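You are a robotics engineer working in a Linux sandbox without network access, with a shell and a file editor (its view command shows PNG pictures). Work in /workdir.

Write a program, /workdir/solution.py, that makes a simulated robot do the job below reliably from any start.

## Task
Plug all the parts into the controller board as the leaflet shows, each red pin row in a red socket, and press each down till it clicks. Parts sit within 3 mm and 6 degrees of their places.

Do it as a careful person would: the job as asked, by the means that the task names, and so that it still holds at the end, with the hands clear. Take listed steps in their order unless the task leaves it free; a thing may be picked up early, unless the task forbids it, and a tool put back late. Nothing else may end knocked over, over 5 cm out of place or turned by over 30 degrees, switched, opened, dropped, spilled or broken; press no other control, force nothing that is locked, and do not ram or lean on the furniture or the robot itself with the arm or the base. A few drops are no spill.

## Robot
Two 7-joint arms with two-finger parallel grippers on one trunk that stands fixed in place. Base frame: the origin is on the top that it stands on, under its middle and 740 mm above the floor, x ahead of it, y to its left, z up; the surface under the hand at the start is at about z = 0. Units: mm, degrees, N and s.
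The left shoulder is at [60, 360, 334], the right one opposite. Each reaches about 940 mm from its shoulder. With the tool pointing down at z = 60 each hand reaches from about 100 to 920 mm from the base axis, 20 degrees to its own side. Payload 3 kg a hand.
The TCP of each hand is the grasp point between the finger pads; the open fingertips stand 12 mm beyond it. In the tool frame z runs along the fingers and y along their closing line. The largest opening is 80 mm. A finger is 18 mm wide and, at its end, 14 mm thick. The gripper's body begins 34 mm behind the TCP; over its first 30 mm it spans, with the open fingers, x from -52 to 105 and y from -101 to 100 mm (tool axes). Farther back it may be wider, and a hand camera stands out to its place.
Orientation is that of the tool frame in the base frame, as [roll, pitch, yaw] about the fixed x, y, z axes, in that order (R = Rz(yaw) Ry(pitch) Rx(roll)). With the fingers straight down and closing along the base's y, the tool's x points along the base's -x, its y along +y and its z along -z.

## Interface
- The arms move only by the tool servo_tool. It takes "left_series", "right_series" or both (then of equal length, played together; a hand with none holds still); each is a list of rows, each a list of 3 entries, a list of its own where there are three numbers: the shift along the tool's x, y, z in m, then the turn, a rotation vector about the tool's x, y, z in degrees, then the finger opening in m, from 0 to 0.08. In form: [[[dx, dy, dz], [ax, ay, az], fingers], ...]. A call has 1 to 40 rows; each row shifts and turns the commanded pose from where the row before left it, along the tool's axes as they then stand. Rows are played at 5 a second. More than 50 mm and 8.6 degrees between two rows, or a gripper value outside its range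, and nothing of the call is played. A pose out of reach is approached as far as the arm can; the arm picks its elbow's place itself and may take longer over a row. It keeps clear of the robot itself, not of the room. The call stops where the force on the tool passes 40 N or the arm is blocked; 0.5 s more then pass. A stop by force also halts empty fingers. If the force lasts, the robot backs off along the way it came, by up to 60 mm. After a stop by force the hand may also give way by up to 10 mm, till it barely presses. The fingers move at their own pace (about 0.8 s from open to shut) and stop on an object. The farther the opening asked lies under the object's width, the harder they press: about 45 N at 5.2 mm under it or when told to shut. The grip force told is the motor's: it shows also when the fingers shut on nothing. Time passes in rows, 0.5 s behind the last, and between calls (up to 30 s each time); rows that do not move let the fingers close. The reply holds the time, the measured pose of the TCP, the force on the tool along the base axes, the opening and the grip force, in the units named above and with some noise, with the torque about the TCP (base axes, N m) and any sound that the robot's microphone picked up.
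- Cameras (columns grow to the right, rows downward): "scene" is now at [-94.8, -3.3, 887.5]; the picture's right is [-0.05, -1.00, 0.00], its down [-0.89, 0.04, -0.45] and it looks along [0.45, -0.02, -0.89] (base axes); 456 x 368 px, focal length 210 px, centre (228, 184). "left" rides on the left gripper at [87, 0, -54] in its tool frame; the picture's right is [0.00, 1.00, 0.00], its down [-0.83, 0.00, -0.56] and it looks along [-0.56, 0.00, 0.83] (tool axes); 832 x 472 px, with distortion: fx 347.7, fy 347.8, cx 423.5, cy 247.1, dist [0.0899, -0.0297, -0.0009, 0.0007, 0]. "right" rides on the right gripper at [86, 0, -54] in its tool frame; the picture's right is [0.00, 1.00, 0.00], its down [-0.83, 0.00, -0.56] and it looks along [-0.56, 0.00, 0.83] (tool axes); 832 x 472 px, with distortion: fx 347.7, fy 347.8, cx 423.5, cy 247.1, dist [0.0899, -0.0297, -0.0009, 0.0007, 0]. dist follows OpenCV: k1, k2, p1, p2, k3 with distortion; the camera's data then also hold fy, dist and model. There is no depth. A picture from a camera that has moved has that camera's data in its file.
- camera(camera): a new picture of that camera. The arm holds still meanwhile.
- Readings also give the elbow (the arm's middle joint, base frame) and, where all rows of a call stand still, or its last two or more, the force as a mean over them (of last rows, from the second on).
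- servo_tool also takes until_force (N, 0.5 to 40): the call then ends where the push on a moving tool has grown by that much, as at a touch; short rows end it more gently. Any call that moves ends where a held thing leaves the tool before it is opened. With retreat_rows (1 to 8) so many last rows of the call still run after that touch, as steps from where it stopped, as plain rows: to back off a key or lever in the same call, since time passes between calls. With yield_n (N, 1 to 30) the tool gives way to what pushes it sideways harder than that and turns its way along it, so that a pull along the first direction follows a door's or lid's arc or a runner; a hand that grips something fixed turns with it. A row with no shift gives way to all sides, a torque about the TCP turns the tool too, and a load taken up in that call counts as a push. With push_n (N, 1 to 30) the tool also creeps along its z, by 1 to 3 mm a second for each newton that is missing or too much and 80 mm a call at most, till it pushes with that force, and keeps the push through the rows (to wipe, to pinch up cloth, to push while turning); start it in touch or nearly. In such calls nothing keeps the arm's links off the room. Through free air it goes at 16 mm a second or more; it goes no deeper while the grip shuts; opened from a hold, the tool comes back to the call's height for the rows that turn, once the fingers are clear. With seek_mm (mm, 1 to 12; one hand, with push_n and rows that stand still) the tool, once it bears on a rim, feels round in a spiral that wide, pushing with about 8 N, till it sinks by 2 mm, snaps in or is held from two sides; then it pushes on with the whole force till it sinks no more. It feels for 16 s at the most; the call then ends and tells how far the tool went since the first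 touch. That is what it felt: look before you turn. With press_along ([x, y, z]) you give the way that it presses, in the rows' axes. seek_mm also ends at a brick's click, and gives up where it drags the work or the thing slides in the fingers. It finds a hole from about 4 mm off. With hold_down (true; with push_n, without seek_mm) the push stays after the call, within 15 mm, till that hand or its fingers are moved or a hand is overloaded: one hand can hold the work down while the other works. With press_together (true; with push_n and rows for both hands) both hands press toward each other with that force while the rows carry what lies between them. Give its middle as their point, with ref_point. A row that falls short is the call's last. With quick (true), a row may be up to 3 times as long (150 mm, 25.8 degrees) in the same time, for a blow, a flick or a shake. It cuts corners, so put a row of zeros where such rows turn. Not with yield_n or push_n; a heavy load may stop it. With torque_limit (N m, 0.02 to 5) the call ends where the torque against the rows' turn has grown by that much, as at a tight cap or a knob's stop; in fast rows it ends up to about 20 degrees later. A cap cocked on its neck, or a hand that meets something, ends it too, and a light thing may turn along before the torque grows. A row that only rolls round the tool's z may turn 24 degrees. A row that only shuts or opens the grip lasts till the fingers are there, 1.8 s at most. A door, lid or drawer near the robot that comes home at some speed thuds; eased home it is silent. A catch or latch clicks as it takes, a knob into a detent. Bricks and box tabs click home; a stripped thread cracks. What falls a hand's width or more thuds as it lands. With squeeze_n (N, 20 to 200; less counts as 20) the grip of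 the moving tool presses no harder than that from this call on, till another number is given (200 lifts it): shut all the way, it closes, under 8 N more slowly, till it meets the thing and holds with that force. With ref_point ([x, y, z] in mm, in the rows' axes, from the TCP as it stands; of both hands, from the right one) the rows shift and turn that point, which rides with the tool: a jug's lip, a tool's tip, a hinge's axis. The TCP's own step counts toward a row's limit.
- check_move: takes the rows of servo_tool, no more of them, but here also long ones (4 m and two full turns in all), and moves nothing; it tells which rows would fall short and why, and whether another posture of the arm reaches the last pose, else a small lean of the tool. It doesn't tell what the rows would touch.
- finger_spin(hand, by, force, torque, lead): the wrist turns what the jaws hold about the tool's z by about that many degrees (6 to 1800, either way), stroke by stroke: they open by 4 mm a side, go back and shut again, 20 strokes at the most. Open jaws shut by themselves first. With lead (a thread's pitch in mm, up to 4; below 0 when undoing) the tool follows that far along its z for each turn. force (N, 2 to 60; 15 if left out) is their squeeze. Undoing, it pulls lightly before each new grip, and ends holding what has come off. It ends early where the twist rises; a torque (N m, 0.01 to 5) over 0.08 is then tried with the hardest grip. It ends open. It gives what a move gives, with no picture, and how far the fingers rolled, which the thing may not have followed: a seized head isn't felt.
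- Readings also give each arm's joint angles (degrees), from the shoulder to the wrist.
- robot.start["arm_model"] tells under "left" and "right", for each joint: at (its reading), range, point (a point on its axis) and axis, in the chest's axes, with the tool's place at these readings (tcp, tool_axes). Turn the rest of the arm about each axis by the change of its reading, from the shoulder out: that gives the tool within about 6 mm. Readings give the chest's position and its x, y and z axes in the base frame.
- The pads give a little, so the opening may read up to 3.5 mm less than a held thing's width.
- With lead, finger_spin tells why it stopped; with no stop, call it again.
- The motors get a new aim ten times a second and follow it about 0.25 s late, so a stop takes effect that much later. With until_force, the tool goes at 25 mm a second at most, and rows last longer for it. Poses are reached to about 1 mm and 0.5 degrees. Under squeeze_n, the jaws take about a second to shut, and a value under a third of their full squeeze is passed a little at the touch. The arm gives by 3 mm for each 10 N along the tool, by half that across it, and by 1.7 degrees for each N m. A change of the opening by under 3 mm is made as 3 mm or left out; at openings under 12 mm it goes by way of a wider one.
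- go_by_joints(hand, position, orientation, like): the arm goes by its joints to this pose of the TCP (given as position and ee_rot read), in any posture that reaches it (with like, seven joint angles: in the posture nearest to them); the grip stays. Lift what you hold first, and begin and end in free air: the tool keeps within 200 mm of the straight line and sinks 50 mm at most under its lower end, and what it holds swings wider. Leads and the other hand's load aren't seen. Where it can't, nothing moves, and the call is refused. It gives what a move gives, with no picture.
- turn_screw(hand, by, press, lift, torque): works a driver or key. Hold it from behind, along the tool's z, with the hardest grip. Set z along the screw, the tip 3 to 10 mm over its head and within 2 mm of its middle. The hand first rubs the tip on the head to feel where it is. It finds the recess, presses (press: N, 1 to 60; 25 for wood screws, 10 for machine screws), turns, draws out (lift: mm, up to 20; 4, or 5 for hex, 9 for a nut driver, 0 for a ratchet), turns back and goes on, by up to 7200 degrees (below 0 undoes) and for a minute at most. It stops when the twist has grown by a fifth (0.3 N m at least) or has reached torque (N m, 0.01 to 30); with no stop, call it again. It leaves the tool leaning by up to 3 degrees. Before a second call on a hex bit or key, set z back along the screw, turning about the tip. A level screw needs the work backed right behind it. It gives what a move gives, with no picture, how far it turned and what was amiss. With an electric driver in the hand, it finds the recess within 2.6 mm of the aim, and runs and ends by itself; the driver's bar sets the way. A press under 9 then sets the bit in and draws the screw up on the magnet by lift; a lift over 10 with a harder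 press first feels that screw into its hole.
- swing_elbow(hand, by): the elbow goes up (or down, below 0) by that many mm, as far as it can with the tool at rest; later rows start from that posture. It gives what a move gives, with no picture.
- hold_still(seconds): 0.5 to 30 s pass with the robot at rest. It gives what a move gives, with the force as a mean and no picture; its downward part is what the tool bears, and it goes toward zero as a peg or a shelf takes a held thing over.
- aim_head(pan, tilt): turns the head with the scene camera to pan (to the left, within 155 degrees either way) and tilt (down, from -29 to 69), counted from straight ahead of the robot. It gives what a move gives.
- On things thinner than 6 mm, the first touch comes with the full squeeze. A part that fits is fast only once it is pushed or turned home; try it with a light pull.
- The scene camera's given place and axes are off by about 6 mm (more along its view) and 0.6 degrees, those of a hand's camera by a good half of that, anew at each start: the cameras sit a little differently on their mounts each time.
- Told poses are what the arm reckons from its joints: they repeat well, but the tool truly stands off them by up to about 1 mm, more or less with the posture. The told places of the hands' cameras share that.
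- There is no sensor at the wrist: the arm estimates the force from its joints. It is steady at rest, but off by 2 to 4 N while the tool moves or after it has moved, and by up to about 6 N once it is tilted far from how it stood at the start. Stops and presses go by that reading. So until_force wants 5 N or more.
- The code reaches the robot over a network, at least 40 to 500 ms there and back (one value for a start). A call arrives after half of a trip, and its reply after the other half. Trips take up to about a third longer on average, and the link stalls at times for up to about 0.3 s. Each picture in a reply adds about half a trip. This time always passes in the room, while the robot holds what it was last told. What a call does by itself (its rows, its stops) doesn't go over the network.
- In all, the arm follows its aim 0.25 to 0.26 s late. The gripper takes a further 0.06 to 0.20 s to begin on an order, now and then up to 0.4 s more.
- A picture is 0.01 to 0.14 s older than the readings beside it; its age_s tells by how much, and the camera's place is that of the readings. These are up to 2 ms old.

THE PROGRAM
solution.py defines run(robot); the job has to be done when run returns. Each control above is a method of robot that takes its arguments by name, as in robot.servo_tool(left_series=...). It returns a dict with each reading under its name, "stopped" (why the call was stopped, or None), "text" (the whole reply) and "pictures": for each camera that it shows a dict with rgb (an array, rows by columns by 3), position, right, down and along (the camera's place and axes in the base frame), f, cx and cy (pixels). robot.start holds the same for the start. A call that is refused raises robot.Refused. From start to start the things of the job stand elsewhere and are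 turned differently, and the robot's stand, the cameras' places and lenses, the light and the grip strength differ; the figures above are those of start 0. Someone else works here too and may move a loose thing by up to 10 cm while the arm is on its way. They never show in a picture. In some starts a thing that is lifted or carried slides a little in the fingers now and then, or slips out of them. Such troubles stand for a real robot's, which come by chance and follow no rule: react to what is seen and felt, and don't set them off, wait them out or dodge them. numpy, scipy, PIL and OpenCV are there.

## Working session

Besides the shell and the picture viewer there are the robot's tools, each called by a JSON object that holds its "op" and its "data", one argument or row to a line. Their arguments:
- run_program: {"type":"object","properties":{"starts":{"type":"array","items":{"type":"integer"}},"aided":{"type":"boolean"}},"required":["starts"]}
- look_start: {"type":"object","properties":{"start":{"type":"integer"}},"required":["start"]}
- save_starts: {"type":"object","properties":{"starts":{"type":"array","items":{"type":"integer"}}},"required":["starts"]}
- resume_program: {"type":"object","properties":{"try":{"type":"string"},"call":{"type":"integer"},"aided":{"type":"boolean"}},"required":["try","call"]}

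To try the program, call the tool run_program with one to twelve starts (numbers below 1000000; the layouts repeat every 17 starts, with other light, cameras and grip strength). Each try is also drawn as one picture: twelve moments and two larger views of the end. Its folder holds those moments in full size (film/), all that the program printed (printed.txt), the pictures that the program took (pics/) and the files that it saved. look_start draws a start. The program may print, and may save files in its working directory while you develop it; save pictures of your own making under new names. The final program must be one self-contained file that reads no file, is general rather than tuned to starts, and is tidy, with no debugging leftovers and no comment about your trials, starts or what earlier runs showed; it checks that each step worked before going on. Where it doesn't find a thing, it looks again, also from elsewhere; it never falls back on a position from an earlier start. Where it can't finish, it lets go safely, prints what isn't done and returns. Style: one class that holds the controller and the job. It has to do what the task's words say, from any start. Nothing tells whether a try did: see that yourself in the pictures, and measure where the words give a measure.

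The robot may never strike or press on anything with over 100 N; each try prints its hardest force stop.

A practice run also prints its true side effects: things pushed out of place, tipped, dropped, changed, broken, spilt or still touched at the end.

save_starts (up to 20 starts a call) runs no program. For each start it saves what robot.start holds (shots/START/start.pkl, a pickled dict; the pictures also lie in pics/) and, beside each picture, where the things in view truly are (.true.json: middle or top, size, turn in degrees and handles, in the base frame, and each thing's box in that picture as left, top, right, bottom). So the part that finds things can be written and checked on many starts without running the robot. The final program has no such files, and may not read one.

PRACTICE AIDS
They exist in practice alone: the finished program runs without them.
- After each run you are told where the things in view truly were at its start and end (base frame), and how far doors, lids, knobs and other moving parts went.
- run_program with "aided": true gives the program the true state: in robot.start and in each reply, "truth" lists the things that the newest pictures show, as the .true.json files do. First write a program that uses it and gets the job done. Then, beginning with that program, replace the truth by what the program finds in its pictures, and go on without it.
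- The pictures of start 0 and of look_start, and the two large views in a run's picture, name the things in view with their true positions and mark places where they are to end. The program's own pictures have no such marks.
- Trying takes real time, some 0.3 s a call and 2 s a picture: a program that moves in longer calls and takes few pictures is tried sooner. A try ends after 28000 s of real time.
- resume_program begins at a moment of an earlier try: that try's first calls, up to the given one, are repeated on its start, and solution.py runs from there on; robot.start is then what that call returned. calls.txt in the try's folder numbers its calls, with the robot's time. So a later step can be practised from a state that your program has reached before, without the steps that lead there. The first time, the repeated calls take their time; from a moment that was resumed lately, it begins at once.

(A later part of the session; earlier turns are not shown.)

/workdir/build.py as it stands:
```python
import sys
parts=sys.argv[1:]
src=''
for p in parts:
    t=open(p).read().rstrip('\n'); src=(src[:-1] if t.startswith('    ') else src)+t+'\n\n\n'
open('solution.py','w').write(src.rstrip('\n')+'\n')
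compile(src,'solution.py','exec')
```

```bash
cd /workdir; tail -n 3 /tmp/o1.txt | cut -c1-300; echo ---; tail -n 3 /tmp/o2.txt | cut -c1-300; grep -c Traceback /tmp/o1.txt /tmp/o2.txt mock/21/dbg.txt mock/30/dbg.txt; ls; pgrep -af python | head
```

```text
All parts are plugged in.
944 14 303 [] [1, 1, 1, 1, 1, 1, 1, 1, 1, 1, 1, 1, 1, 1]
21 [('snap', 'stepper driver', np.float64(0.1), 0, 119), ('snap', 'stepper driver', np.float64(0.2), 0, 199), ('snap', 'stepper driver', np.float64(0.6), 0, 279), ('snap', 'stepper driver', np.float64(0.3), 0, 356), ('snap', 'card reader', np.float64(0.0), 0, 405), ('snap', 'processor', np.float64(0
---
All parts are plugged in.
978 14 352 [] [1, 1, 1, 1, 1, 1, 1, 1, 1, 1, 1, 1, 1, 1]
30 [('snap', 'stepper driver', np.float64(0.5), 0, 124), ('snap', 'stepper driver', np.float64(0.2), 0, 200), ('snap', 'stepper driver', np.float64(0.2), 0, 251), ('snap', 'stepper driver', np.float64(0.4), 0, 330), ('snap', 'card reader', np.float64(0.1), 0, 377), ('snap', 'processor', np.float64(0
/tmp/o1.txt:0
/tmp/o2.txt:0
mock/21/dbg.txt:0
mock/30/dbg.txt:0
base.py
bp.pkl
bp2.pkl
build.py
cache
cal.pkl
col.pkl
col.py
col2.py
dev.py
e1.py
e2.py
e3.py
e4.py
e5.py
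e6.py
e7.py
e8.py
ed.py
fb.log
fb.py
ff.py
fit.py
fp.pkl
fp.py
he.pkl
he.py
kin.py
lg.sh
m1.py
m2.py
mkcache.py
mock
mock.py
mont.py
mount14.pkl
old_c.py
old_d.py
pics
pp.pkl
re
redo.py
rp.py
runs
sb.sh
seed.pkl
seed.py
sh.py
shapes0.py
shots
smoke.py
solution.py
src
src14
src17
src18
st1.py
st2.py
start0
t1.py
t10.py
t11.pkl
t11.py
t12.py
t13.py
t14.py
t15.py
t16.py
t17.py
t18.log
t18.py
t19.py
t2.py
t20.py
t21.py
t22.py
t23.py
t24.py
t25.py
t26.py
t27.py
t28.py
t29.py
t3.log
t3.pkl
t3.py
t30.py
t31.py
t32.py
t33.py
t34.py
t35.py
t36.py
t37.py
t38.py
t39.py
t4.py
t40.py
t41.py
t42.py
t43.py
t44.py
t45.py
t46.py
t47.py
t48.py
t49.py
t5.py
t50.py
t51.py
t52.py
t53.py
t54.py
t55.py
t6.log
t6.out
t6.py
t7.py
t8.py
t9.py
util.py
v1.py
vm.py
vp.py
vz.py
```

```bash
cd /workdir; wc -l src/*.py
```

```text
    38 src/a_head.py
   260 src/b_geom.py
   202 src/c_colours.py
   430 src/d_vision.py
   159 src/e_grips.py
   223 src/f_motion.py
   197 src/g_look.py
   171 src/h_stock.py
   237 src/i_handle.py
   205 src/j_job.py
     3 src/z_run.py
  2125 total
```

```bash
cd /workdir; rm -rf src20; cp -r src src20; cat e6.py; cat dev.py; tail -n 5 solution.py; python3 build.py src/[a-y]_*.py dev.py e6.py; wc -l solution.py
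```

```text
LIMIT,GIVEUP=2500,7
class Dev(Assembler):
    count=None
    def fit(s,step):
        if s.reading['time']>LIMIT: raise TimeoutError('dev limit')
        s.robot.note('FIT',STEPS.index(step),step[0].name)
        s.robot.count[step]=s.robot.count.get(step,0)+1
        return Assembler.fit(s,step)
    def open_steps(s): return [x for x in Assembler.open_steps(s) if s.robot.count.get(x,0)<GIVEUP]
def run(robot):
    R=Recorder(robot); R.count={}; s=Dev(R)
    try: s.finish(s.assemble())
    except Exception: traceback.print_exc(file=R.dbg); R.dbg.flush(); print(traceback.format_exc()[-200:])
    print(round(s.reading['time']),s.clicks,round(time.process_time()),[STEPS.index(x) for x in Assembler.open_steps(s)],list(R.count.values()))
# dev wrapper appended to the build: records the replies, traces methods, saves snapshots
import io, pickle, time, traceback, copy, os
class Recorder:
    def __init__(s,robot):
        s.robot=robot; s.start=robot.start; s.Refused=robot.Refused; s.n=0; s.out=open('calls.pkl','wb'); s.dbg=open('dbg.txt','w'); s.t=0; s.stack=[]
        s.put('start',{},robot.start)
    def put(s,name,kw,r):
        if isinstance(r,dict):
            r=dict(r); r['pictures']={c:{k:v for k,v in p.items() if k!='rgb'} for c,p in r.get('pictures',{}).items()}; s.t=r.get('time',s.t)
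        pickle.dump((name,kw,r),s.out); s.out.flush()
    def __getattr__(s,name):
        def call(**kw):
            s.n+=1
            try: r=getattr(s.robot,name)(**kw)
            except s.Refused as e: s.put(name,kw,str(e)); s.note('REFUSED',name,str(e)[:200]); raise
            s.put(name,kw,r); t=r.get('text','')
            if r.get('stopped') or 'heard' in t: s.note('  !',name,str(r.get('stopped')).split(': ',1)[-1][:60],t[t.find('heard'):][:30] if 'heard' in t else '')
            return r
        return call
    def note(s,*a): print(f'{s.n:4d} {s.t:6.1f}',*a,file=s.dbg,flush=True)
class Saver(pickle.Pickler):
    def persistent_id(s,o):
        if o is Record: return 'Record'
        if isinstance(o,Record):
            if any(o is k for k in KINDS): return o.name
            if 'image' in vars(o): return ('view',o.n,o.hand,o.pose.tolist(),0,o.robot.boxes.tolist())
def brief(v):
    if isinstance(v,np.ndarray):
        if v.shape==(4,4): return '<%s z%s y%.0f>'%(np.round(v[:3,3],1).tolist(),np.round(v[:3,2],2).tolist(),np.degrees(np.arctan2(v[1,0],v[0,0])))
        return str(np.round(v,1).tolist()) if v.size<8 else 'arr%s'%(v.shape,)
    if isinstance(v,Record):
        d=vars(v)
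        if 'kind' in d: return d['kind'].name
        if 'name' in d: return d['name']
        if 'image' in d: return 'view'
        return '{'+' '.join(f'{k}={brief(x)}' for k,x in d.items() if k not in('patches','boxes','coming','touch','level'))+'}'
    if isinstance(v,(list,tuple)): return '['+' '.join(brief(x) for x in v[:6])+']'
    if isinstance(v,(float,np.floating)): return f'{v:.2f}'
    return str(v)
QUIET={'over_board','note_part','in_socket','neighbours','likely_spots','look_from','moved','listen','spacing','height_in','tool','joints','width','load','room','stand','postures','rest_posture','ground','lying','scenery','around','glide','settle','swing','look','route','force','fingers','travel','socket','where','look_at','clearance','reachable','seats','loose','move_board','steer','steady_look','stances','obstacles','seat_cost','seat_stances','missing','top_view','patches_at','open_steps','back_off','close_views','survey','sight_pads','note_clutter','find_leaflet','sight_board','meeting'}
def desc(g): return f"[{'xyz'[np.abs(g.tool[:3,1]).argmax()]}{g.width:.0f}/{g.opening:.0f} a{angle(g.tool[:3,2],-UP):.0f} tip{np.round(carry(g.tool,(0,0,TIP)),0).astype(int).tolist()} sk{apart(g.tool,g.coming)[1]:.0f} c{g.cost:.1f}]"
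def off(s,h):
    p=s.held[h]; T=s.tool(h)@(p.grip if p else shift(z=TIP)); d=[(inverse(s.seats(x)[0])@T)[:3,3] for x in STEPS]; return min(d,key=np.linalg.norm)
def traced(name,f):
    def g(s,*a,**k):
        R=s.robot; t=time.process_time(); R.depth=R.__dict__.get('depth',0)+1
        if name in SNAP and not s.robot.__dict__.get('nosnap') and R.__dict__.get('snap',True):
            fh=io.BytesIO(); sv=Saver(fh); sv.lens=s.lens; sv.dump(({k_:(v if k_!='reading' else {**v,'pictures':{}}) for k_,v in vars(s).items() if k_ not in('robot','lens','views')},{h:s.lens[h].light for h in HANDS},a,k))
            with open('snaps.pkl','ab') as out: pickle.dump((R.n,name,list(R.stack),fh.getvalue()),out)
        R.stack.append(name)
        if name in('press','seek','push_in'): p0=off(s,a[0]); c0=s.clicks
        try: r=f(s,*a,**k)
        except Setback as e: R.note(' '*R.depth+name,'SETBACK',e); raise
        finally: R.depth-=1; R.stack.pop()
        if name=='measure':
            d=inverse(a[2])@r.pose; R.note(' '*R.depth+'measure',len(a[1]),'d',np.round(a[2][:3,:3]@d[:3,3],1).tolist(),'%.1f deg e%.1f sh%.2f m%.1f sp%.1f seen%.2f lead%.0f'%(apart(d,np.eye(4))[1],r.edges,r.share,r.mean,r.spill,r.seen,r.lead))
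        elif name=='sight_sockets': R.note(' '*R.depth+'board'+'?'*(len(a)>2),np.round(carry(r[0]@inverse(s.board),a[1])-a[1],1).tolist(),'sh%.2f'%r[1])
        elif name in('choose_grip','choose_meeting') and r:
            g=r[1] if name=='choose_grip' else r[0]; R.note(' '*R.depth+name,brief(a[0]),r[0] if name=='choose_grip' else '',desc(g),f'({time.process_time()-t:.0f})')
        elif name=='inspect': R.note(' '*R.depth+name,brief(a[0]),brief(a[0].pose),'lead%.0f'%a[0].lead,r,f'({time.process_time()-t:.0f})')
        elif name=='grasp': R.note(' '*R.depth+name,a[0],'w',s.width(a[0]),s.reading[a[0]+'_grasp_force'],'F',s.reading[a[0]+'_force'],'short',np.round((inverse(s.tool(a[0]))@a[3])[:3,3],1).tolist())
        elif name=='reach': R.note(' '*R.depth+name,brief(a[2]) if len(a)>2 else '','dz %.1f'%(r-a[1])[2,3] if r is not None else 'FAIL '+str(np.round((inverse(a[1])@s.tool(a[0]))[:3,3],1)))
        elif name in('press','seek','push_in'): R.note(' '*R.depth+name,a[1] if name!='push_in' else r,'click' if s.clicks>c0 else '','from',np.round(p0,1).tolist(),'to',np.round(off(s,a[0]),1).tolist(),'F',s.reading[a[0]+'_force'])
        elif name not in QUIET|{'fit','examine','line_up','let_go','pick_up','locate','secure','plug_in','pull_free','lift','clear_away','empty_hands'} or (name in('travel','look_at') and not r): R.note(' '*R.depth+name,*[brief(x) for x in a],'->',brief(r),f'({time.process_time()-t:.1f})')
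        return r
    return g
SNAP={'fit','measure','sight_sockets','choose_grip','choose_meeting','inspect','plug_in','examine','stands','take_stock','travel','put_down'}
_look=Assembler.look
def _numbered(s,h):
    v=_look(s,h); v.n=s.robot.n; return v
Assembler.look=_numbered
for _n,_f in list(vars(Assembler).items()):
    if callable(_f) and not _n.startswith('_') and _n not in QUIET-{'travel','look_at'}: setattr(Assembler,_n,traced(_n,_f))
def run(robot):
    R=Recorder(robot); R.count={}; s=Dev(R)
    try: s.finish(s.assemble())
    except Exception: traceback.print_exc(file=R.dbg); R.dbg.flush(); print(traceback.format_exc()[-200:])
    print(round(s.reading['time']),s.clicks,round(time.process_time()),[STEPS.index(x) for x in Assembler.open_steps(s)],list(R.count.values()))
2224 solution.py
```

{"op": "run_program", "data": {
  "starts": [61,62,63,64,65,66,67,68]
}}

```text
start 61: the program ran to its end; ended at 1548 s after 983 calls; force stops 0; side effects: none; picture: runs/020_start61/film.png
truly, at the start (base frame, mm): stepper driver middle [422.0, 346.0, 11.0], turned -176.0 degrees; stepper driver middle [438.0, 182.0, 7.0], turned -26.0 degrees; processor module middle [253.0, 268.0, 20.0], turned -90.0 degrees; display module middle [197.0, 262.0, 22.0], turned -90.0 degrees; heater relay middle [365.0, -150.0, 28.0], turned -90.0 degrees; red fuse middle [418.0, 36.0, 2.0], turned -180.0 degrees; controller leaflet middle [577.0, 29.0, 133.0], turned -91.0 degrees; controller board middle [283.0, 40.0, 27.0], turned -90.0 degrees; controller kit board middle [283.0, 40.0, 10.0], turned -90.0 degrees
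truly, at the end (base frame, mm): stepper driver middle [326.0, 85.0, 37.0], turned -90.0 degrees; stepper driver middle [327.0, 50.0, 38.0], turned -90.0 degrees; stepper driver middle [326.0, 119.0, 37.0], turned -89.0 degrees; stepper driver middle [327.0, 15.0, 37.0], turned -90.0 degrees; processor module middle [287.0, 107.0, 33.0], turned -90.0 degrees; card reader middle [287.0, 53.0, 32.0], turned -89.0 degrees; display module middle [243.0, 89.0, 35.0], turned -90.0 degrees; heater relay middle [327.0, -36.0, 41.0], turned -89.0 degrees; red fuse middle [288.0, 17.0, 35.0], turned -90.0 degrees; blue fuse middle [288.0, -11.0, 35.0], turned 91.0 degrees; long terminal plug middle [241.0, -9.0, 35.0], turned -90.0 degrees; short terminal plug middle [288.0, -45.0, 35.0], turned 91.0 degrees; short terminal plug middle [241.0, -45.0, 35.0], turned -91.0 degrees; menu knob middle [241.0, 29.0, 40.0], turned -96.0 degrees
All parts are plugged in.
1548 14 413 [] [1, 1, 1, 1, 1, 1, 1, 1, 1, 1, 1, 2, 1, 1]

start 62: the program ran to its end; ended at 1857 s after 989 calls; force stops 0; side effects: none; picture: runs/020_start62/film.png
truly, at the start (base frame, mm): stepper driver middle [411.0, 140.0, 24.0], turned -90.0 degrees; stepper driver middle [449.0, 81.0, 17.0], turned -87.0 degrees; processor module middle [303.0, 168.0, 20.0], turned -90.0 degrees; display module middle [247.0, 162.0, 22.0], turned -90.0 degrees; heater relay middle [439.0, -198.0, 23.0], turned -13.0 degrees; blue fuse middle [489.0, -200.0, 2.0], turned 146.0 degrees; controller leaflet middle [620.0, -55.0, 133.0], turned -87.0 degrees; yellow duster middle [513.0, -532.0, 23.0], its own corners [[556.0, -510.0, 1.0], [474.0, -433.0, 1.0], [529.0, -482.0, 31.0], [515.0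, -618.0, 1.0]], 21% lying open; controller board middle [333.0, -60.0, 27.0], turned -90.0 degrees; controller kit board middle [333.0, -60.0, 10.0], turned -90.0 degrees
truly, at the end (base frame, mm): stepper driver middle [376.0, 19.0, 38.0], turned -89.0 degrees; stepper driver middle [376.0, -16.0, 37.0], turned -90.0 degrees; stepper driver middle [376.0, -86.0, 37.0], turned -91.0 degrees; stepper driver middle [376.0, -51.0, 37.0], turned -90.0 degrees; processor module middle [337.0, 7.0, 33.0], turned -90.0 degrees; card reader middle [337.0, -47.0, 32.0], turned -90.0 degrees; display module middle [293.0, -11.0, 34.0], turned -90.0 degrees; heater relay middle [376.0, -137.0, 42.0], turned -90.0 degrees; red fuse middle [337.0, -83.0, 35.0], turned 90.0 degrees; blue fuse middle [337.0, -111.0, 35.0], turned 88.0 degrees; long terminal plug middle [290.0, -109.0, 35.0], turned -90.0 degrees; short terminal plug middle [337.0, -145.0, 35.0], turned 90.0 degrees; short terminal plug middle [290.0, -145.0, 35.0], turned 91.0 degrees; menu knob middle [290.0, -71.0, 40.0], turned -90.0 degrees
All parts are plugged in.
1857 14 461 [] [2, 1, 1, 1, 1, 1, 1, 2, 1, 2, 1, 1, 1, 1]

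start 63: the program ran to its end; ended at 1461 s after 906 calls; force stops 0; side effects: none; picture: runs/020_start63/film.png
truly, at the start (base frame, mm): stepper driver middle [453.0, 368.0, 9.0], turned 59.0 degrees; stepper driver middle [468.0, 205.0, 11.0], turned -173.0 degrees; display module middle [247.0, 262.0, 22.0], turned -90.0 degrees; heater relay middle [415.0, -150.0, 28.0], turned -90.0 degrees; red fuse middle [448.0, -89.0, 12.0], turned -105.0 degrees; controller leaflet middle [618.0, 50.0, 133.0], turned -91.0 degrees; yellow duster middle [513.0, -432.0, 23.0], its own corners [[556.0, -410.0, 1.0], [473.0, -333.0, 1.0], [529.0, -382.0, 31.0], [515.0, -518.0, 1.0]], 21% lying open; controller board middle [333.0, 40.0, 27.0], turned -90.0 degrees; controller kit board middle [333.0, 40.0, 10.0], turned -90.0 degrees
truly, at the end (base frame, mm): stepper driver middle [376.0, 120.0, 37.0], turned -89.0 degrees; stepper driver middle [377.0, 15.0, 37.0], turned -89.0 degrees; stepper driver middle [377.0, 50.0, 37.0], turned -90.0 degrees; stepper driver middle [376.0, 85.0, 37.0], turned -90.0 degrees; processor module middle [337.0, 108.0, 34.0], turned -90.0 degrees; card reader middle [337.0, 53.0, 32.0], turned -90.0 degrees; display module middle [293.0, 89.0, 35.0], turned -90.0 degrees; heater relay middle [377.0, -37.0, 42.0], turned -89.0 degrees; red fuse middle [338.0, 17.0, 35.0], turned -90.0 degrees; blue fuse middle [338.0, -11.0, 35.0], turned 90.0 degrees; long terminal plug middle [291.0, -9.0, 35.0], turned -90.0 degrees; short terminal plug middle [291.0, -45.0, 35.0], turned -90.0 degrees; short terminal plug middle [338.0, -44.0, 35.0], turned 90.0 degrees; menu knob middle [291.0, 29.0, 40.0], turned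 -88.0 degrees
All parts are plugged in.
1461 14 372 [] [1, 1, 1, 2, 1, 2, 1, 1, 1, 1, 1, 1, 1, 1]

start 64: the program ran to its end; ended at 1407 s after 817 calls; force stops 1, the hardest at 40 N; side effects: none; picture: runs/020_start64/film.png
truly, at the start (base frame, mm): stepper driver middle [369.0, 368.0, 7.0], turned -77.0 degrees; stepper driver middle [476.0, 190.0, 11.0], turned 179.0 degrees; stepper driver middle [419.0, 352.0, 12.0], turned 88.0 degrees; processor module middle [303.0, 268.0, 20.0], turned -90.0 degrees; display module middle [211.0, 213.0, 17.0], turned -56.0 degrees; heater relay middle [415.0, -150.0, 28.0], turned -90.0 degrees; red fuse middle [454.0, -119.0, 12.0], turned -1.0 degrees; controller leaflet middle [626.0, 21.0, 133.0], turned -88.0 degrees; yellow duster middle [513.0, -432.0, 23.0], its own corners [[556.0, -410.0, 1.0], [473.0, -333.0, 1.0], [529.0, -382.0, 31.0], [515.0, -518.0, 1.0]], 21% lying open; controller board middle [333.0, 40.0, 27.0], turned -90.0 degrees; controller kit board middle [333.0, 40.0, 10.0], turned -90.0 degrees
truly, at the end (base frame, mm): stepper driver middle [378.0, 120.0, 37.0], turned -91.0 degrees; stepper driver middle [377.0, 85.0, 37.0], turned -91.0 degrees; stepper driver middle [377.0, 50.0, 36.0], turned -91.0 degrees; stepper driver middle [377.0, 15.0, 37.0], turned -90.0 degrees; processor module middle [339.0, 108.0, 34.0], turned -90.0 degrees; card reader middle [339.0, 54.0, 32.0], turned -90.0 degrees; display module middle [295.0, 90.0, 35.0], turned -90.0 degrees; heater relay middle [377.0, -36.0, 41.0], turned -91.0 degrees; red fuse middle [339.0, 18.0, 35.0], turned -90.0 degrees; blue fuse middle [338.0, -10.0, 35.0], turned -91.0 degrees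; long terminal plug middle [291.0, -8.0, 35.0], turned -90.0 degrees; short terminal plug middle [338.0, -44.0, 35.0], turned 90.0 degrees; short terminal plug middle [291.0, -44.0, 35.0], turned 89.0 degrees; menu knob middle [291.0, 30.0, 40.0], turned -90.0 degrees
All parts are plugged in.
1407 14 346 [] [1, 1, 1, 1, 1, 1, 1, 1, 1, 1, 1, 1, 1, 1]

start 65: the program ran to its end; ended at 2204 s after 1259 calls; force stops 0; side effects: none; picture: runs/020_start65/film.png
truly, at the start (base frame, mm): stepper driver middle [446.0, -17.0, 17.0], turned 83.0 degrees; processor module middle [303.0, 68.0, 20.0], turned -90.0 degrees; card reader middle [473.0, -473.0, 6.0], turned 97.0 degrees; display module middle [247.0, 62.0, 22.0], turned -90.0 degrees; heater relay middle [451.0, -299.0, 23.0], turned 13.0 degrees; red fuse middle [457.0, -181.0, 12.0], turned 67.0 degrees; blue fuse middle [386.0, -302.0, 12.0], turned -154.0 degrees; short terminal plug middle [381.0, -479.0, 7.0], turned 120.0 degrees; controller leaflet middle [621.0, -176.0, 133.0], turned -89.0 degrees; controller board middle [333.0, -160.0, 27.0], turned -90.0 degrees; yellow duster middle [513.0, -632.0, 23.0], its own corners [[556.0, -610.0, 1.0], [474.0, -533.0, 1.0], [529.0, -582.0, 31.0], [515.0, -718.0, 1.0]], 21% lying open; controller kit board middle [333.0, -160.0, 10.0], turned -90.0 degrees
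truly, at the end (base frame, mm): stepper driver middle [377.0, -150.0, 36.0], turned -90.0 degrees; stepper driver middle [378.0, -115.0, 36.0], turned -90.0 degrees; stepper driver middle [378.0, -80.0, 36.0], turned -90.0 degrees; stepper driver middle [378.0, -185.0, 37.0], turned -90.0 degrees; processor module middle [338.0, -92.0, 33.0], turned -90.0 degrees; card reader middle [338.0, -146.0, 32.0], turned -90.0 degrees; display module middle [294.0, -110.0, 35.0], turned -90.0 degrees; heater relay middle [378.0, -236.0, 41.0], turned -91.0 degrees; red fuse middle [338.0, -182.0, 35.0], turned -90.0 degrees; blue fuse middle [338.0, -210.0, 35.0], turned 90.0 degrees; long terminal plug middle [291.0, -208.0, 35.0], turned -90.0 degrees; short terminal plug middle [292.0, -244.0, 36.0], turned -89.0 degrees; short terminal plug middle [338.0, -244.0, 35.0], turned 90.0 degrees; menu knob middle [291.0, -170.0, 40.0], turned -180.0 degrees
All parts are plugged in.
2204 14 624 [] [1, 1, 1, 1, 4, 1, 1, 1, 3, 1, 1, 2, 1, 2]

start 66: the program ran to its end; ended at 1449 s after 887 calls; force stops 1, the hardest at 40 N; side effects: none; picture: runs/020_start66/film.png
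truly, at the start (base frame, mm): stepper driver middle [450.0, 379.0, 7.0], turned 123.0 degrees; stepper driver middle [437.0, 184.0, 17.0], turned -3.0 degrees; processor module middle [303.0, 268.0, 20.0], turned -90.0 degrees; display module middle [247.0, 262.0, 22.0], turned -90.0 degrees; heater relay middle [481.0, -102.0, 13.0], turned 21.0 degrees; controller leaflet middle [628.0, 21.0, 133.0], turned -89.0 degrees; yellow duster middle [513.0, -432.0, 23.0], its own corners [[556.0, -410.0, 1.0], [473.0, -333.0, 1.0], [529.0, -382.0, 31.0], [515.0, -518.0, 1.0]], 21% lying open; controller board middle [333.0, 40.0, 27.0], turned -90.0 degrees; controller kit board middle [333.0, 40.0, 10.0], turned -90.0 degrees
truly, at the end (base frame, mm): stepper driver middle [377.0, 15.0, 37.0], turned -89.0 degrees; stepper driver middle [377.0, 120.0, 37.0], turned -92.0 degrees; stepper driver middle [377.0, 85.0, 37.0], turned -90.0 degrees; stepper driver middle [377.0, 51.0, 37.0], turned -90.0 degrees; processor module middle [338.0, 109.0, 34.0], turned -90.0 degrees; card reader middle [338.0, 55.0, 32.0], turned -90.0 degrees; display module middle [294.0, 91.0, 35.0], turned -90.0 degrees; heater relay middle [377.0, -36.0, 41.0], turned 90.0 degrees; red fuse middle [338.0, 18.0, 35.0], turned -91.0 degrees; blue fuse middle [338.0, -10.0, 35.0], turned -90.0 degrees; long terminal plug middle [291.0, -7.0, 35.0], turned -91.0 degrees; short terminal plug middle [338.0, -44.0, 35.0], turned 90.0 degrees; short terminal plug middle [291.0, -43.0, 36.0], turned 91.0 degrees; menu knob middle [291.0, 31.0, 40.0], turned -90.0 degrees
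All parts are plugged in.
1449 14 366 [] [1, 1, 1, 1, 1, 1, 1, 1, 2, 1, 1, 1, 1, 1]

start 67: the program ran to its end; ended at 1883 s after 989 calls; force stops 0; side effects: none; picture: runs/020_start67/film.png
truly, at the start (base frame, mm): stepper driver middle [459.0, 198.0, 15.0], turned 1.0 degrees; processor module middle [303.0, 268.0, 20.0], turned -90.0 degrees; card reader middle [496.0, -235.0, 6.0], turned -87.0 degrees; display module middle [194.0, 219.0, 13.0], turned -90.0 degrees; heater relay middle [415.0, -150.0, 28.0], turned -90.0 degrees; red fuse middle [423.0, -94.0, 12.0], turned 116.0 degrees; blue fuse middle [485.0, -172.0, 2.0], turned 77.0 degrees; controller leaflet middle [625.0, 28.0, 133.0], turned -90.0 degrees; yellow duster middle [513.0, -432.0, 23.0], its own corners [[556.0, -410.0, 1.0], [473.0, -333.0, 1.0], [529.0, -382.0, 31.0], [515.0, -518.0, 1.0]], 21% lying open; controller board middle [333.0, 40.0, 27.0], turned -90.0 degrees; controller kit board middle [333.0, 40.0, 10.0], turned -90.0 degrees
truly, at the end (base frame, mm): stepper driver middle [377.0, 84.0, 38.0], turned -90.0 degrees; stepper driver middle [376.0, 120.0, 37.0], turned -90.0 degrees; stepper driver middle [376.0, 49.0, 36.0], turned -90.0 degrees; stepper driver middle [376.0, 14.0, 37.0], turned -89.0 degrees; processor module middle [337.0, 108.0, 33.0], turned -90.0 degrees; card reader middle [337.0, 53.0, 32.0], turned -89.0 degrees; display module middle [293.0, 89.0, 34.0], turned -90.0 degrees; heater relay middle [376.0, -37.0, 41.0], turned -89.0 degrees; red fuse middle [338.0, 17.0, 35.0], turned -90.0 degrees; blue fuse middle [338.0, -11.0, 35.0], turned -88.0 degrees; long terminal plug middle [290.0, -8.0, 36.0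], turned -91.0 degrees; short terminal plug middle [290.0, -44.0, 35.0], turned -89.0 degrees; short terminal plug middle [337.0, -45.0, 35.0], turned -91.0 degrees; menu knob middle [290.0, 29.0, 40.0], turned -92.0 degrees
All parts are plugged in.
1883 14 459 [] [1, 1, 2, 1, 1, 1, 1, 1, 2, 2, 1, 1, 1, 1]

start 68: the program ran to its end; ended at 2737 s after 1328 calls; force stops 0; side effects: none; picture: runs/020_start68/film.png
truly, at the start (base frame, mm): processor module middle [303.0, 268.0, 20.0], turned -90.0 degrees; display module middle [247.0, 262.0, 22.0], turned -90.0 degrees; heater relay middle [478.0, -93.0, 13.0], turned -171.0 degrees; long terminal plug middle [198.0, -121.0, 13.0], turned -6.0 degrees; yellow duster middle [513.0, -432.0, 23.0], its own corners [[556.0, -410.0, 1.0], [473.0, -333.0, 1.0], [529.0, -382.0, 31.0], [515.0, -518.0, 1.0]], 21% lying open; controller leaflet middle [612.0, 46.0, 133.0], turned -89.0 degrees; controller board middle [333.0, 40.0, 27.0], turned -90.0 degrees; controller kit board middle [333.0, 40.0, 10.0], turned -90.0 degrees
truly, at the end (base frame, mm): stepper driver middle [373.0, 14.0, 38.0], turned -91.0 degrees; stepper driver middle [374.0, 49.0, 39.0], turned -92.0 degrees; processor module middle [336.0, 108.0, 37.0], turned -91.0 degrees; card reader middle [334.0, 54.0, 35.0], turned -91.0 degrees; display module middle [292.0, 91.0, 41.0], turned -91.0 degrees; heater relay middle [316.0, -380.0, 13.0], turned -90.0 degrees; blue fuse middle [394.0, -95.0, 12.0], turned 157.0 degrees; long terminal plug middle [197.0, -121.0, 12.0], turned -5.0 degrees; short terminal plug middle [282.0, -306.0, 7.0], turned 118.0 degrees; menu knob middle [245.0, -152.0, 27.0],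 turned -90.0 degrees; controller board middle [329.0, 40.0, 31.0], turned -91.0 degrees; controller kit board middle [333.0, 40.0, 10.0], turned -90.0 degrees; controller leaflet middle [613.0, 46.0, 133.0], turned -89.0 degrees; yellow duster middle [513.0, -432.0, 23.0], its own corners [[556.0, -410.0, 1.0], [473.0, -333.0, 1.0], [529.0, -382.0, 31.0], [515.0, -518.0, 1.0]], 21% lying open
~^^^^^^
  File "solution.py", line 2215, in fit
    if s.reading['time']>LIMIT: raise TimeoutError('dev limit')
                                ^^^^^^^^^^^^^^^^^^^^^^^^^^^^^^^
TimeoutError: dev limit

2736 8 2296 [7, 8, 9, 10, 11, 12, 13] [1, 1, 1, 1, 1, 1, 7, 6]
```

```bash
cd /workdir; cat sb.sh; ./sb.sh 020 | cut -c1-200 | head -150
```

```text
#!/bin/bash
for d in runs/$1*; do echo -n "== ${d#*start}: "; grep -E "DROPTEST|PULLTEST|  (fit|review|empty_hands) SETBACK| (fit|review|empty_hands) SETBACK|start_afresh|passed its limit|blocked|Error" $d/dbg.txt | awk '{$2="";print}' | sed 's/  */ /g; s/stepper driver/drv/; s/fit SETBACK//; s/ -> None.*//; s/the force on the tool passed.*/HIT/; s/it slips out of the fingers/slip/' | grep -v "dev drop" | cut -c1-40 | awk '{printf "%s | ", $0} END{print ""}'; done
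== 61: 751  it has to be laid down where the fi | 
== 62: 64  slip | 515  slip | 675  it has to be laid down where the fi | 
== 63: 287  slip | 409  it has to be laid down where the fi | 
== 64: 504 ! servo_tool HIT | 
== 65: 290  slip | 314  slip | 385  it does not click home | 431 start_afresh | 666  it has to be laid down where the fi | 696  slip | 941  slip | 1115  slip | 
== 66: 337 ! servo_tool HIT | 548  it has to be laid down where the fi | 
== 67: 188  the fingers do not get hold of it | 585  it has to be laid down where the fi | 680  slip | 
== 68: 487  it does not click home | 513  the board is not where it was | 545  the board is not where it was | 598 start_afresh | 658  the board is not where it was | 688  it has been moved | 703  it 
```

View /workdir/runs/020_start68/film.png

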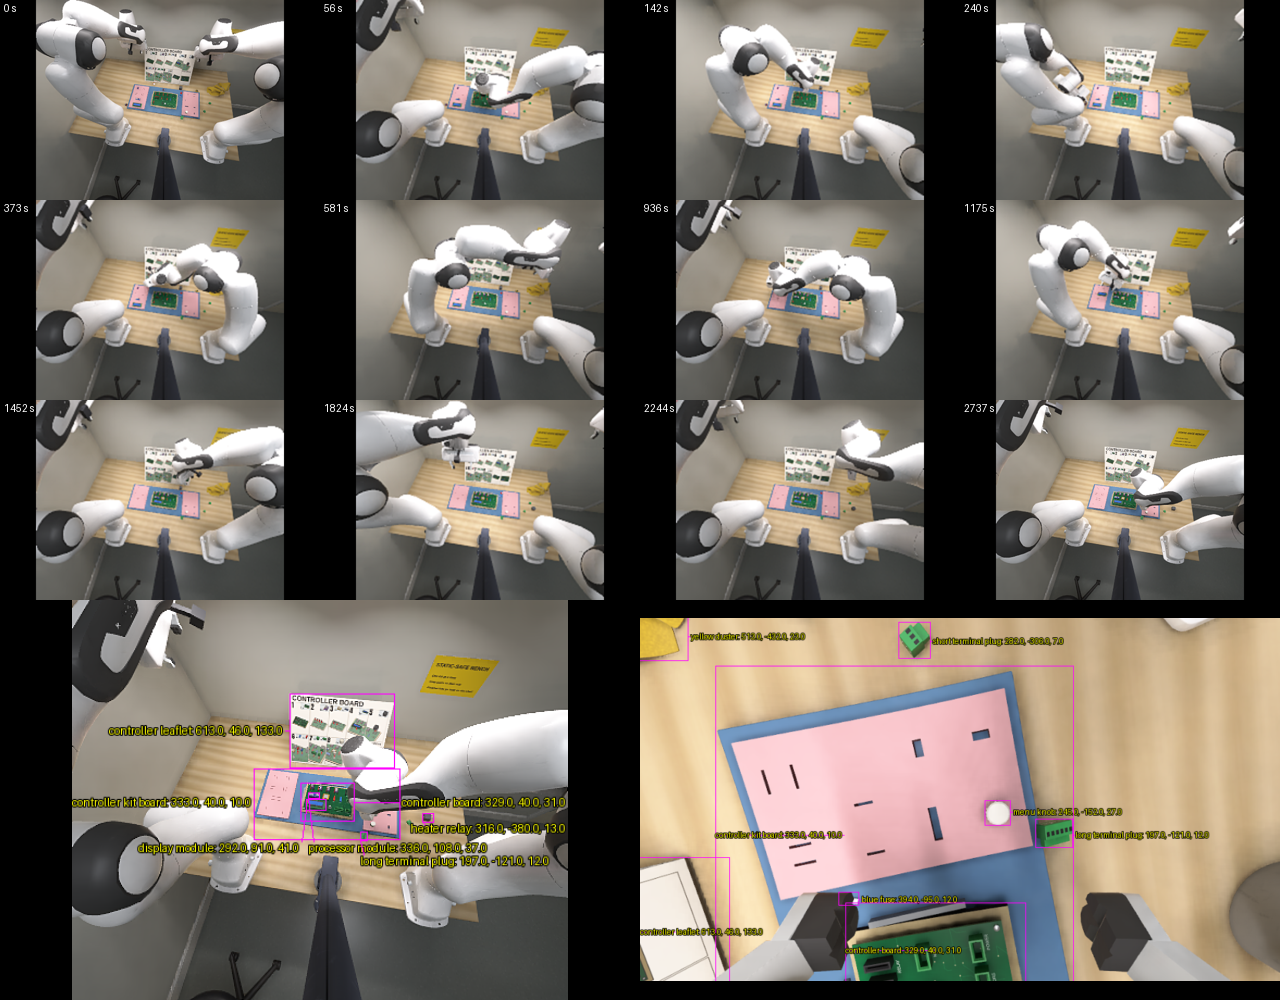

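```bash
cd /workdir; cat lg.sh; ./lg.sh 020_start68 425 560 | cut -c1-190
```

```text
#!/bin/bash
# lg.sh RUN a b
awk -v a=$2 -v b=$3 '$1>=a && $1<=b' runs/$1/dbg.txt | sed 's/the force on the tool changed by as much as was asked; the c/F/; s/  */ /g; s/stepper driver/drv/; s/servo_tool/st/' | cut -c1-170
 427 771.6 measure 1 d [0.1, 0.4, 0.5] 1.0 deg e28.3 sh0.43 m1.1 sp0.0 seen1.07 lead1475
 427 771.6 stands processor [view] -> 0.47 (0.5)
 427 771.6 FIT 6 display
 435 783.6 inspect display <[247.5, 261.7, 19.6] z[0.01, -0.0, 1.0] y-90> lead281 True (6)
 435 783.6 choose_grip display right [x65/74 a2 tip[0, 1, 9] sk0 c1.0] (1)
 441 800.1 measure 1 d [0.1, 0.4, -0.6] 0.1 deg e109.0 sh0.57 m2.2 sp0.5 seen1.08 lead527
 444 805.8 reach None dz 0.0
 445 807.4 grasp right w 62.7 40.7 F [-1.0, -0.4, 1.3] short [-0.5, 0.1, 0.0]
 446 809.0 ! st F 
 449 813.9 ! st F 
 452 818.9 ! st F 
 459 827.9 measure 1 d [-0.7, -0.1, -0.4] 0.7 deg e131.1 sh0.64 m2.0 sp0.1 seen1.22 lead541
 462 832.5 measure 1 d [-0.3, -0.0, -0.2] 0.2 deg e111.6 sh0.62 m1.9 sp0.1 seen1.23 lead551
 462 832.5 board [0.1, -0.2, 0.1] sh0.55
 465 837.4 board [-0.1, -0.0, 0.3] sh0.44
 466 841.7 ! st F 
 472 848.0 press 15 from [0.1, 0.3, 4.7] to [-0.2, 0.3, 4.7] F [1.4, 0.2, 0.6]
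 473 865.3 seek 1.5 from [-0.2, 0.3, 4.7] to [0.1, -0.2, 2.7] F [-6.1, -5.8, 8.2]
 475 867.5 ! st None heard: snap
 476 868.6 press 35 click from [0.1, -0.2, 2.7] to [-2.0, 1.0, -0.6] F [-2.2, 0.0, -2.5]
 476 868.6 push_in True click from [0.2, -0.1, 44.8] to [-2.0, 1.0, -0.6] F [-2.2, 0.0, -2.5]
 480 873.5 measure 1 d [0.8, 2.1, -0.9] 0.9 deg e76.8 sh0.49 m1.5 sp0.1 seen1.05 lead185
 480 873.5 stands display [view] -> inf (0.9)
 487 883.9 measure 2 d [1.8, 1.4, 0.1] 0.7 deg e84.1 sh0.43 m1.4 sp0.1 seen1.01 lead181
 487 883.9 stands display [view view] -> inf (1.5)
 487 883.9 secure SETBACK it does not click home
 487 883.9 plug_in SETBACK it does not click home
 487 883.9 fit SETBACK it does not click home
 487 883.9 FIT 6 display
 493 891.8 inspect display <[295.3, 90.3, 32.2] z[0.02, 0.01, 1.0] y-90> lead153 True (7)
 493 891.8 choose_grip display right [x65/74 a1 tip[0, 1, 8] sk0 c1.0] (2)
 499 908.1 measure 1 d [0.2, 0.9, 0.7] 1.2 deg e94.8 sh0.47 m1.4 sp0.0 seen1.12 lead330
 502 914.1 reach None dz 0.0
 503 915.7 grasp right w 62.7 41.3 F [-1.1, 0.4, 0.4] short [0.2, -0.2, 0.4]
 506 918.2 board? [-0.4, -0.1, -0.2] sh0.45
 508 924.3 ! st None heard: pop
 510 925.2 measure 1 d [-0.6, 0.0, -0.7] 1.8 deg e116.3 sh0.58 m2.3 sp0.7 seen1.05 lead351
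 513 929.2 measure 1 d [-0.4, 0.0, -0.2] 1.4 deg e99.6 sh0.55 m2.3 sp0.8 seen1.05 lead368
 513 929.2 board [-6.8, 8.1, 1.6] sh0.06
 513 929.2 line_up SETBACK the board is not where it was
 513 929.2 plug_in SETBACK the board is not where it was
 513 929.2 fit SETBACK the board is not where it was
 517 940.8 ! st F 
 519 944.4 put_down right -> None (0.6)
 519 944.4 FIT 6 display
 527 955.4 inspect display <[352.2, 239.6, 25.7] z[0.01, 0.01, 1.0] y-91> lead228 True (5)
 527 955.4 choose_grip display right [x65/73 a1 tip[0, 1, 8] sk0 c0.9] (1)
 533 971.8 measure 1 d [-0.2, 0.0, -0.2] 0.4 deg e89.6 sh0.51 m2.1 sp0.2 seen1.09 lead476
 536 977.5 reach None dz 0.0
 537 979.1 grasp right w 62.7 40.5 F [-1.5, -1.2, 0.9] short [0.1, -0.2, 0.4]
 542 984.8 measure 1 d [-0.8, -0.1, -0.1] 0.1 deg e149.7 sh0.69 m1.5 sp0.3 seen1.26 lead496
 545 989.0 measure 1 d [-0.3, -0.1, -0.2] 1.0 deg e94.2 sh0.54 m2.3 sp0.9 seen1.26 lead515
 545 989.0 board [-10.8, 10.1, 1.1] sh0.06
 545 989.0 line_up SETBACK the board is not where it was
 545 989.0 plug_in SETBACK the board is not where it was
 545 989.0 fit SETBACK the board is not where it was
 549 1001.0 ! st F 
 551 1004.6 put_down right -> None (0.6)
 560 1020.0 find_kit [view view] -> True (3.0)
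```

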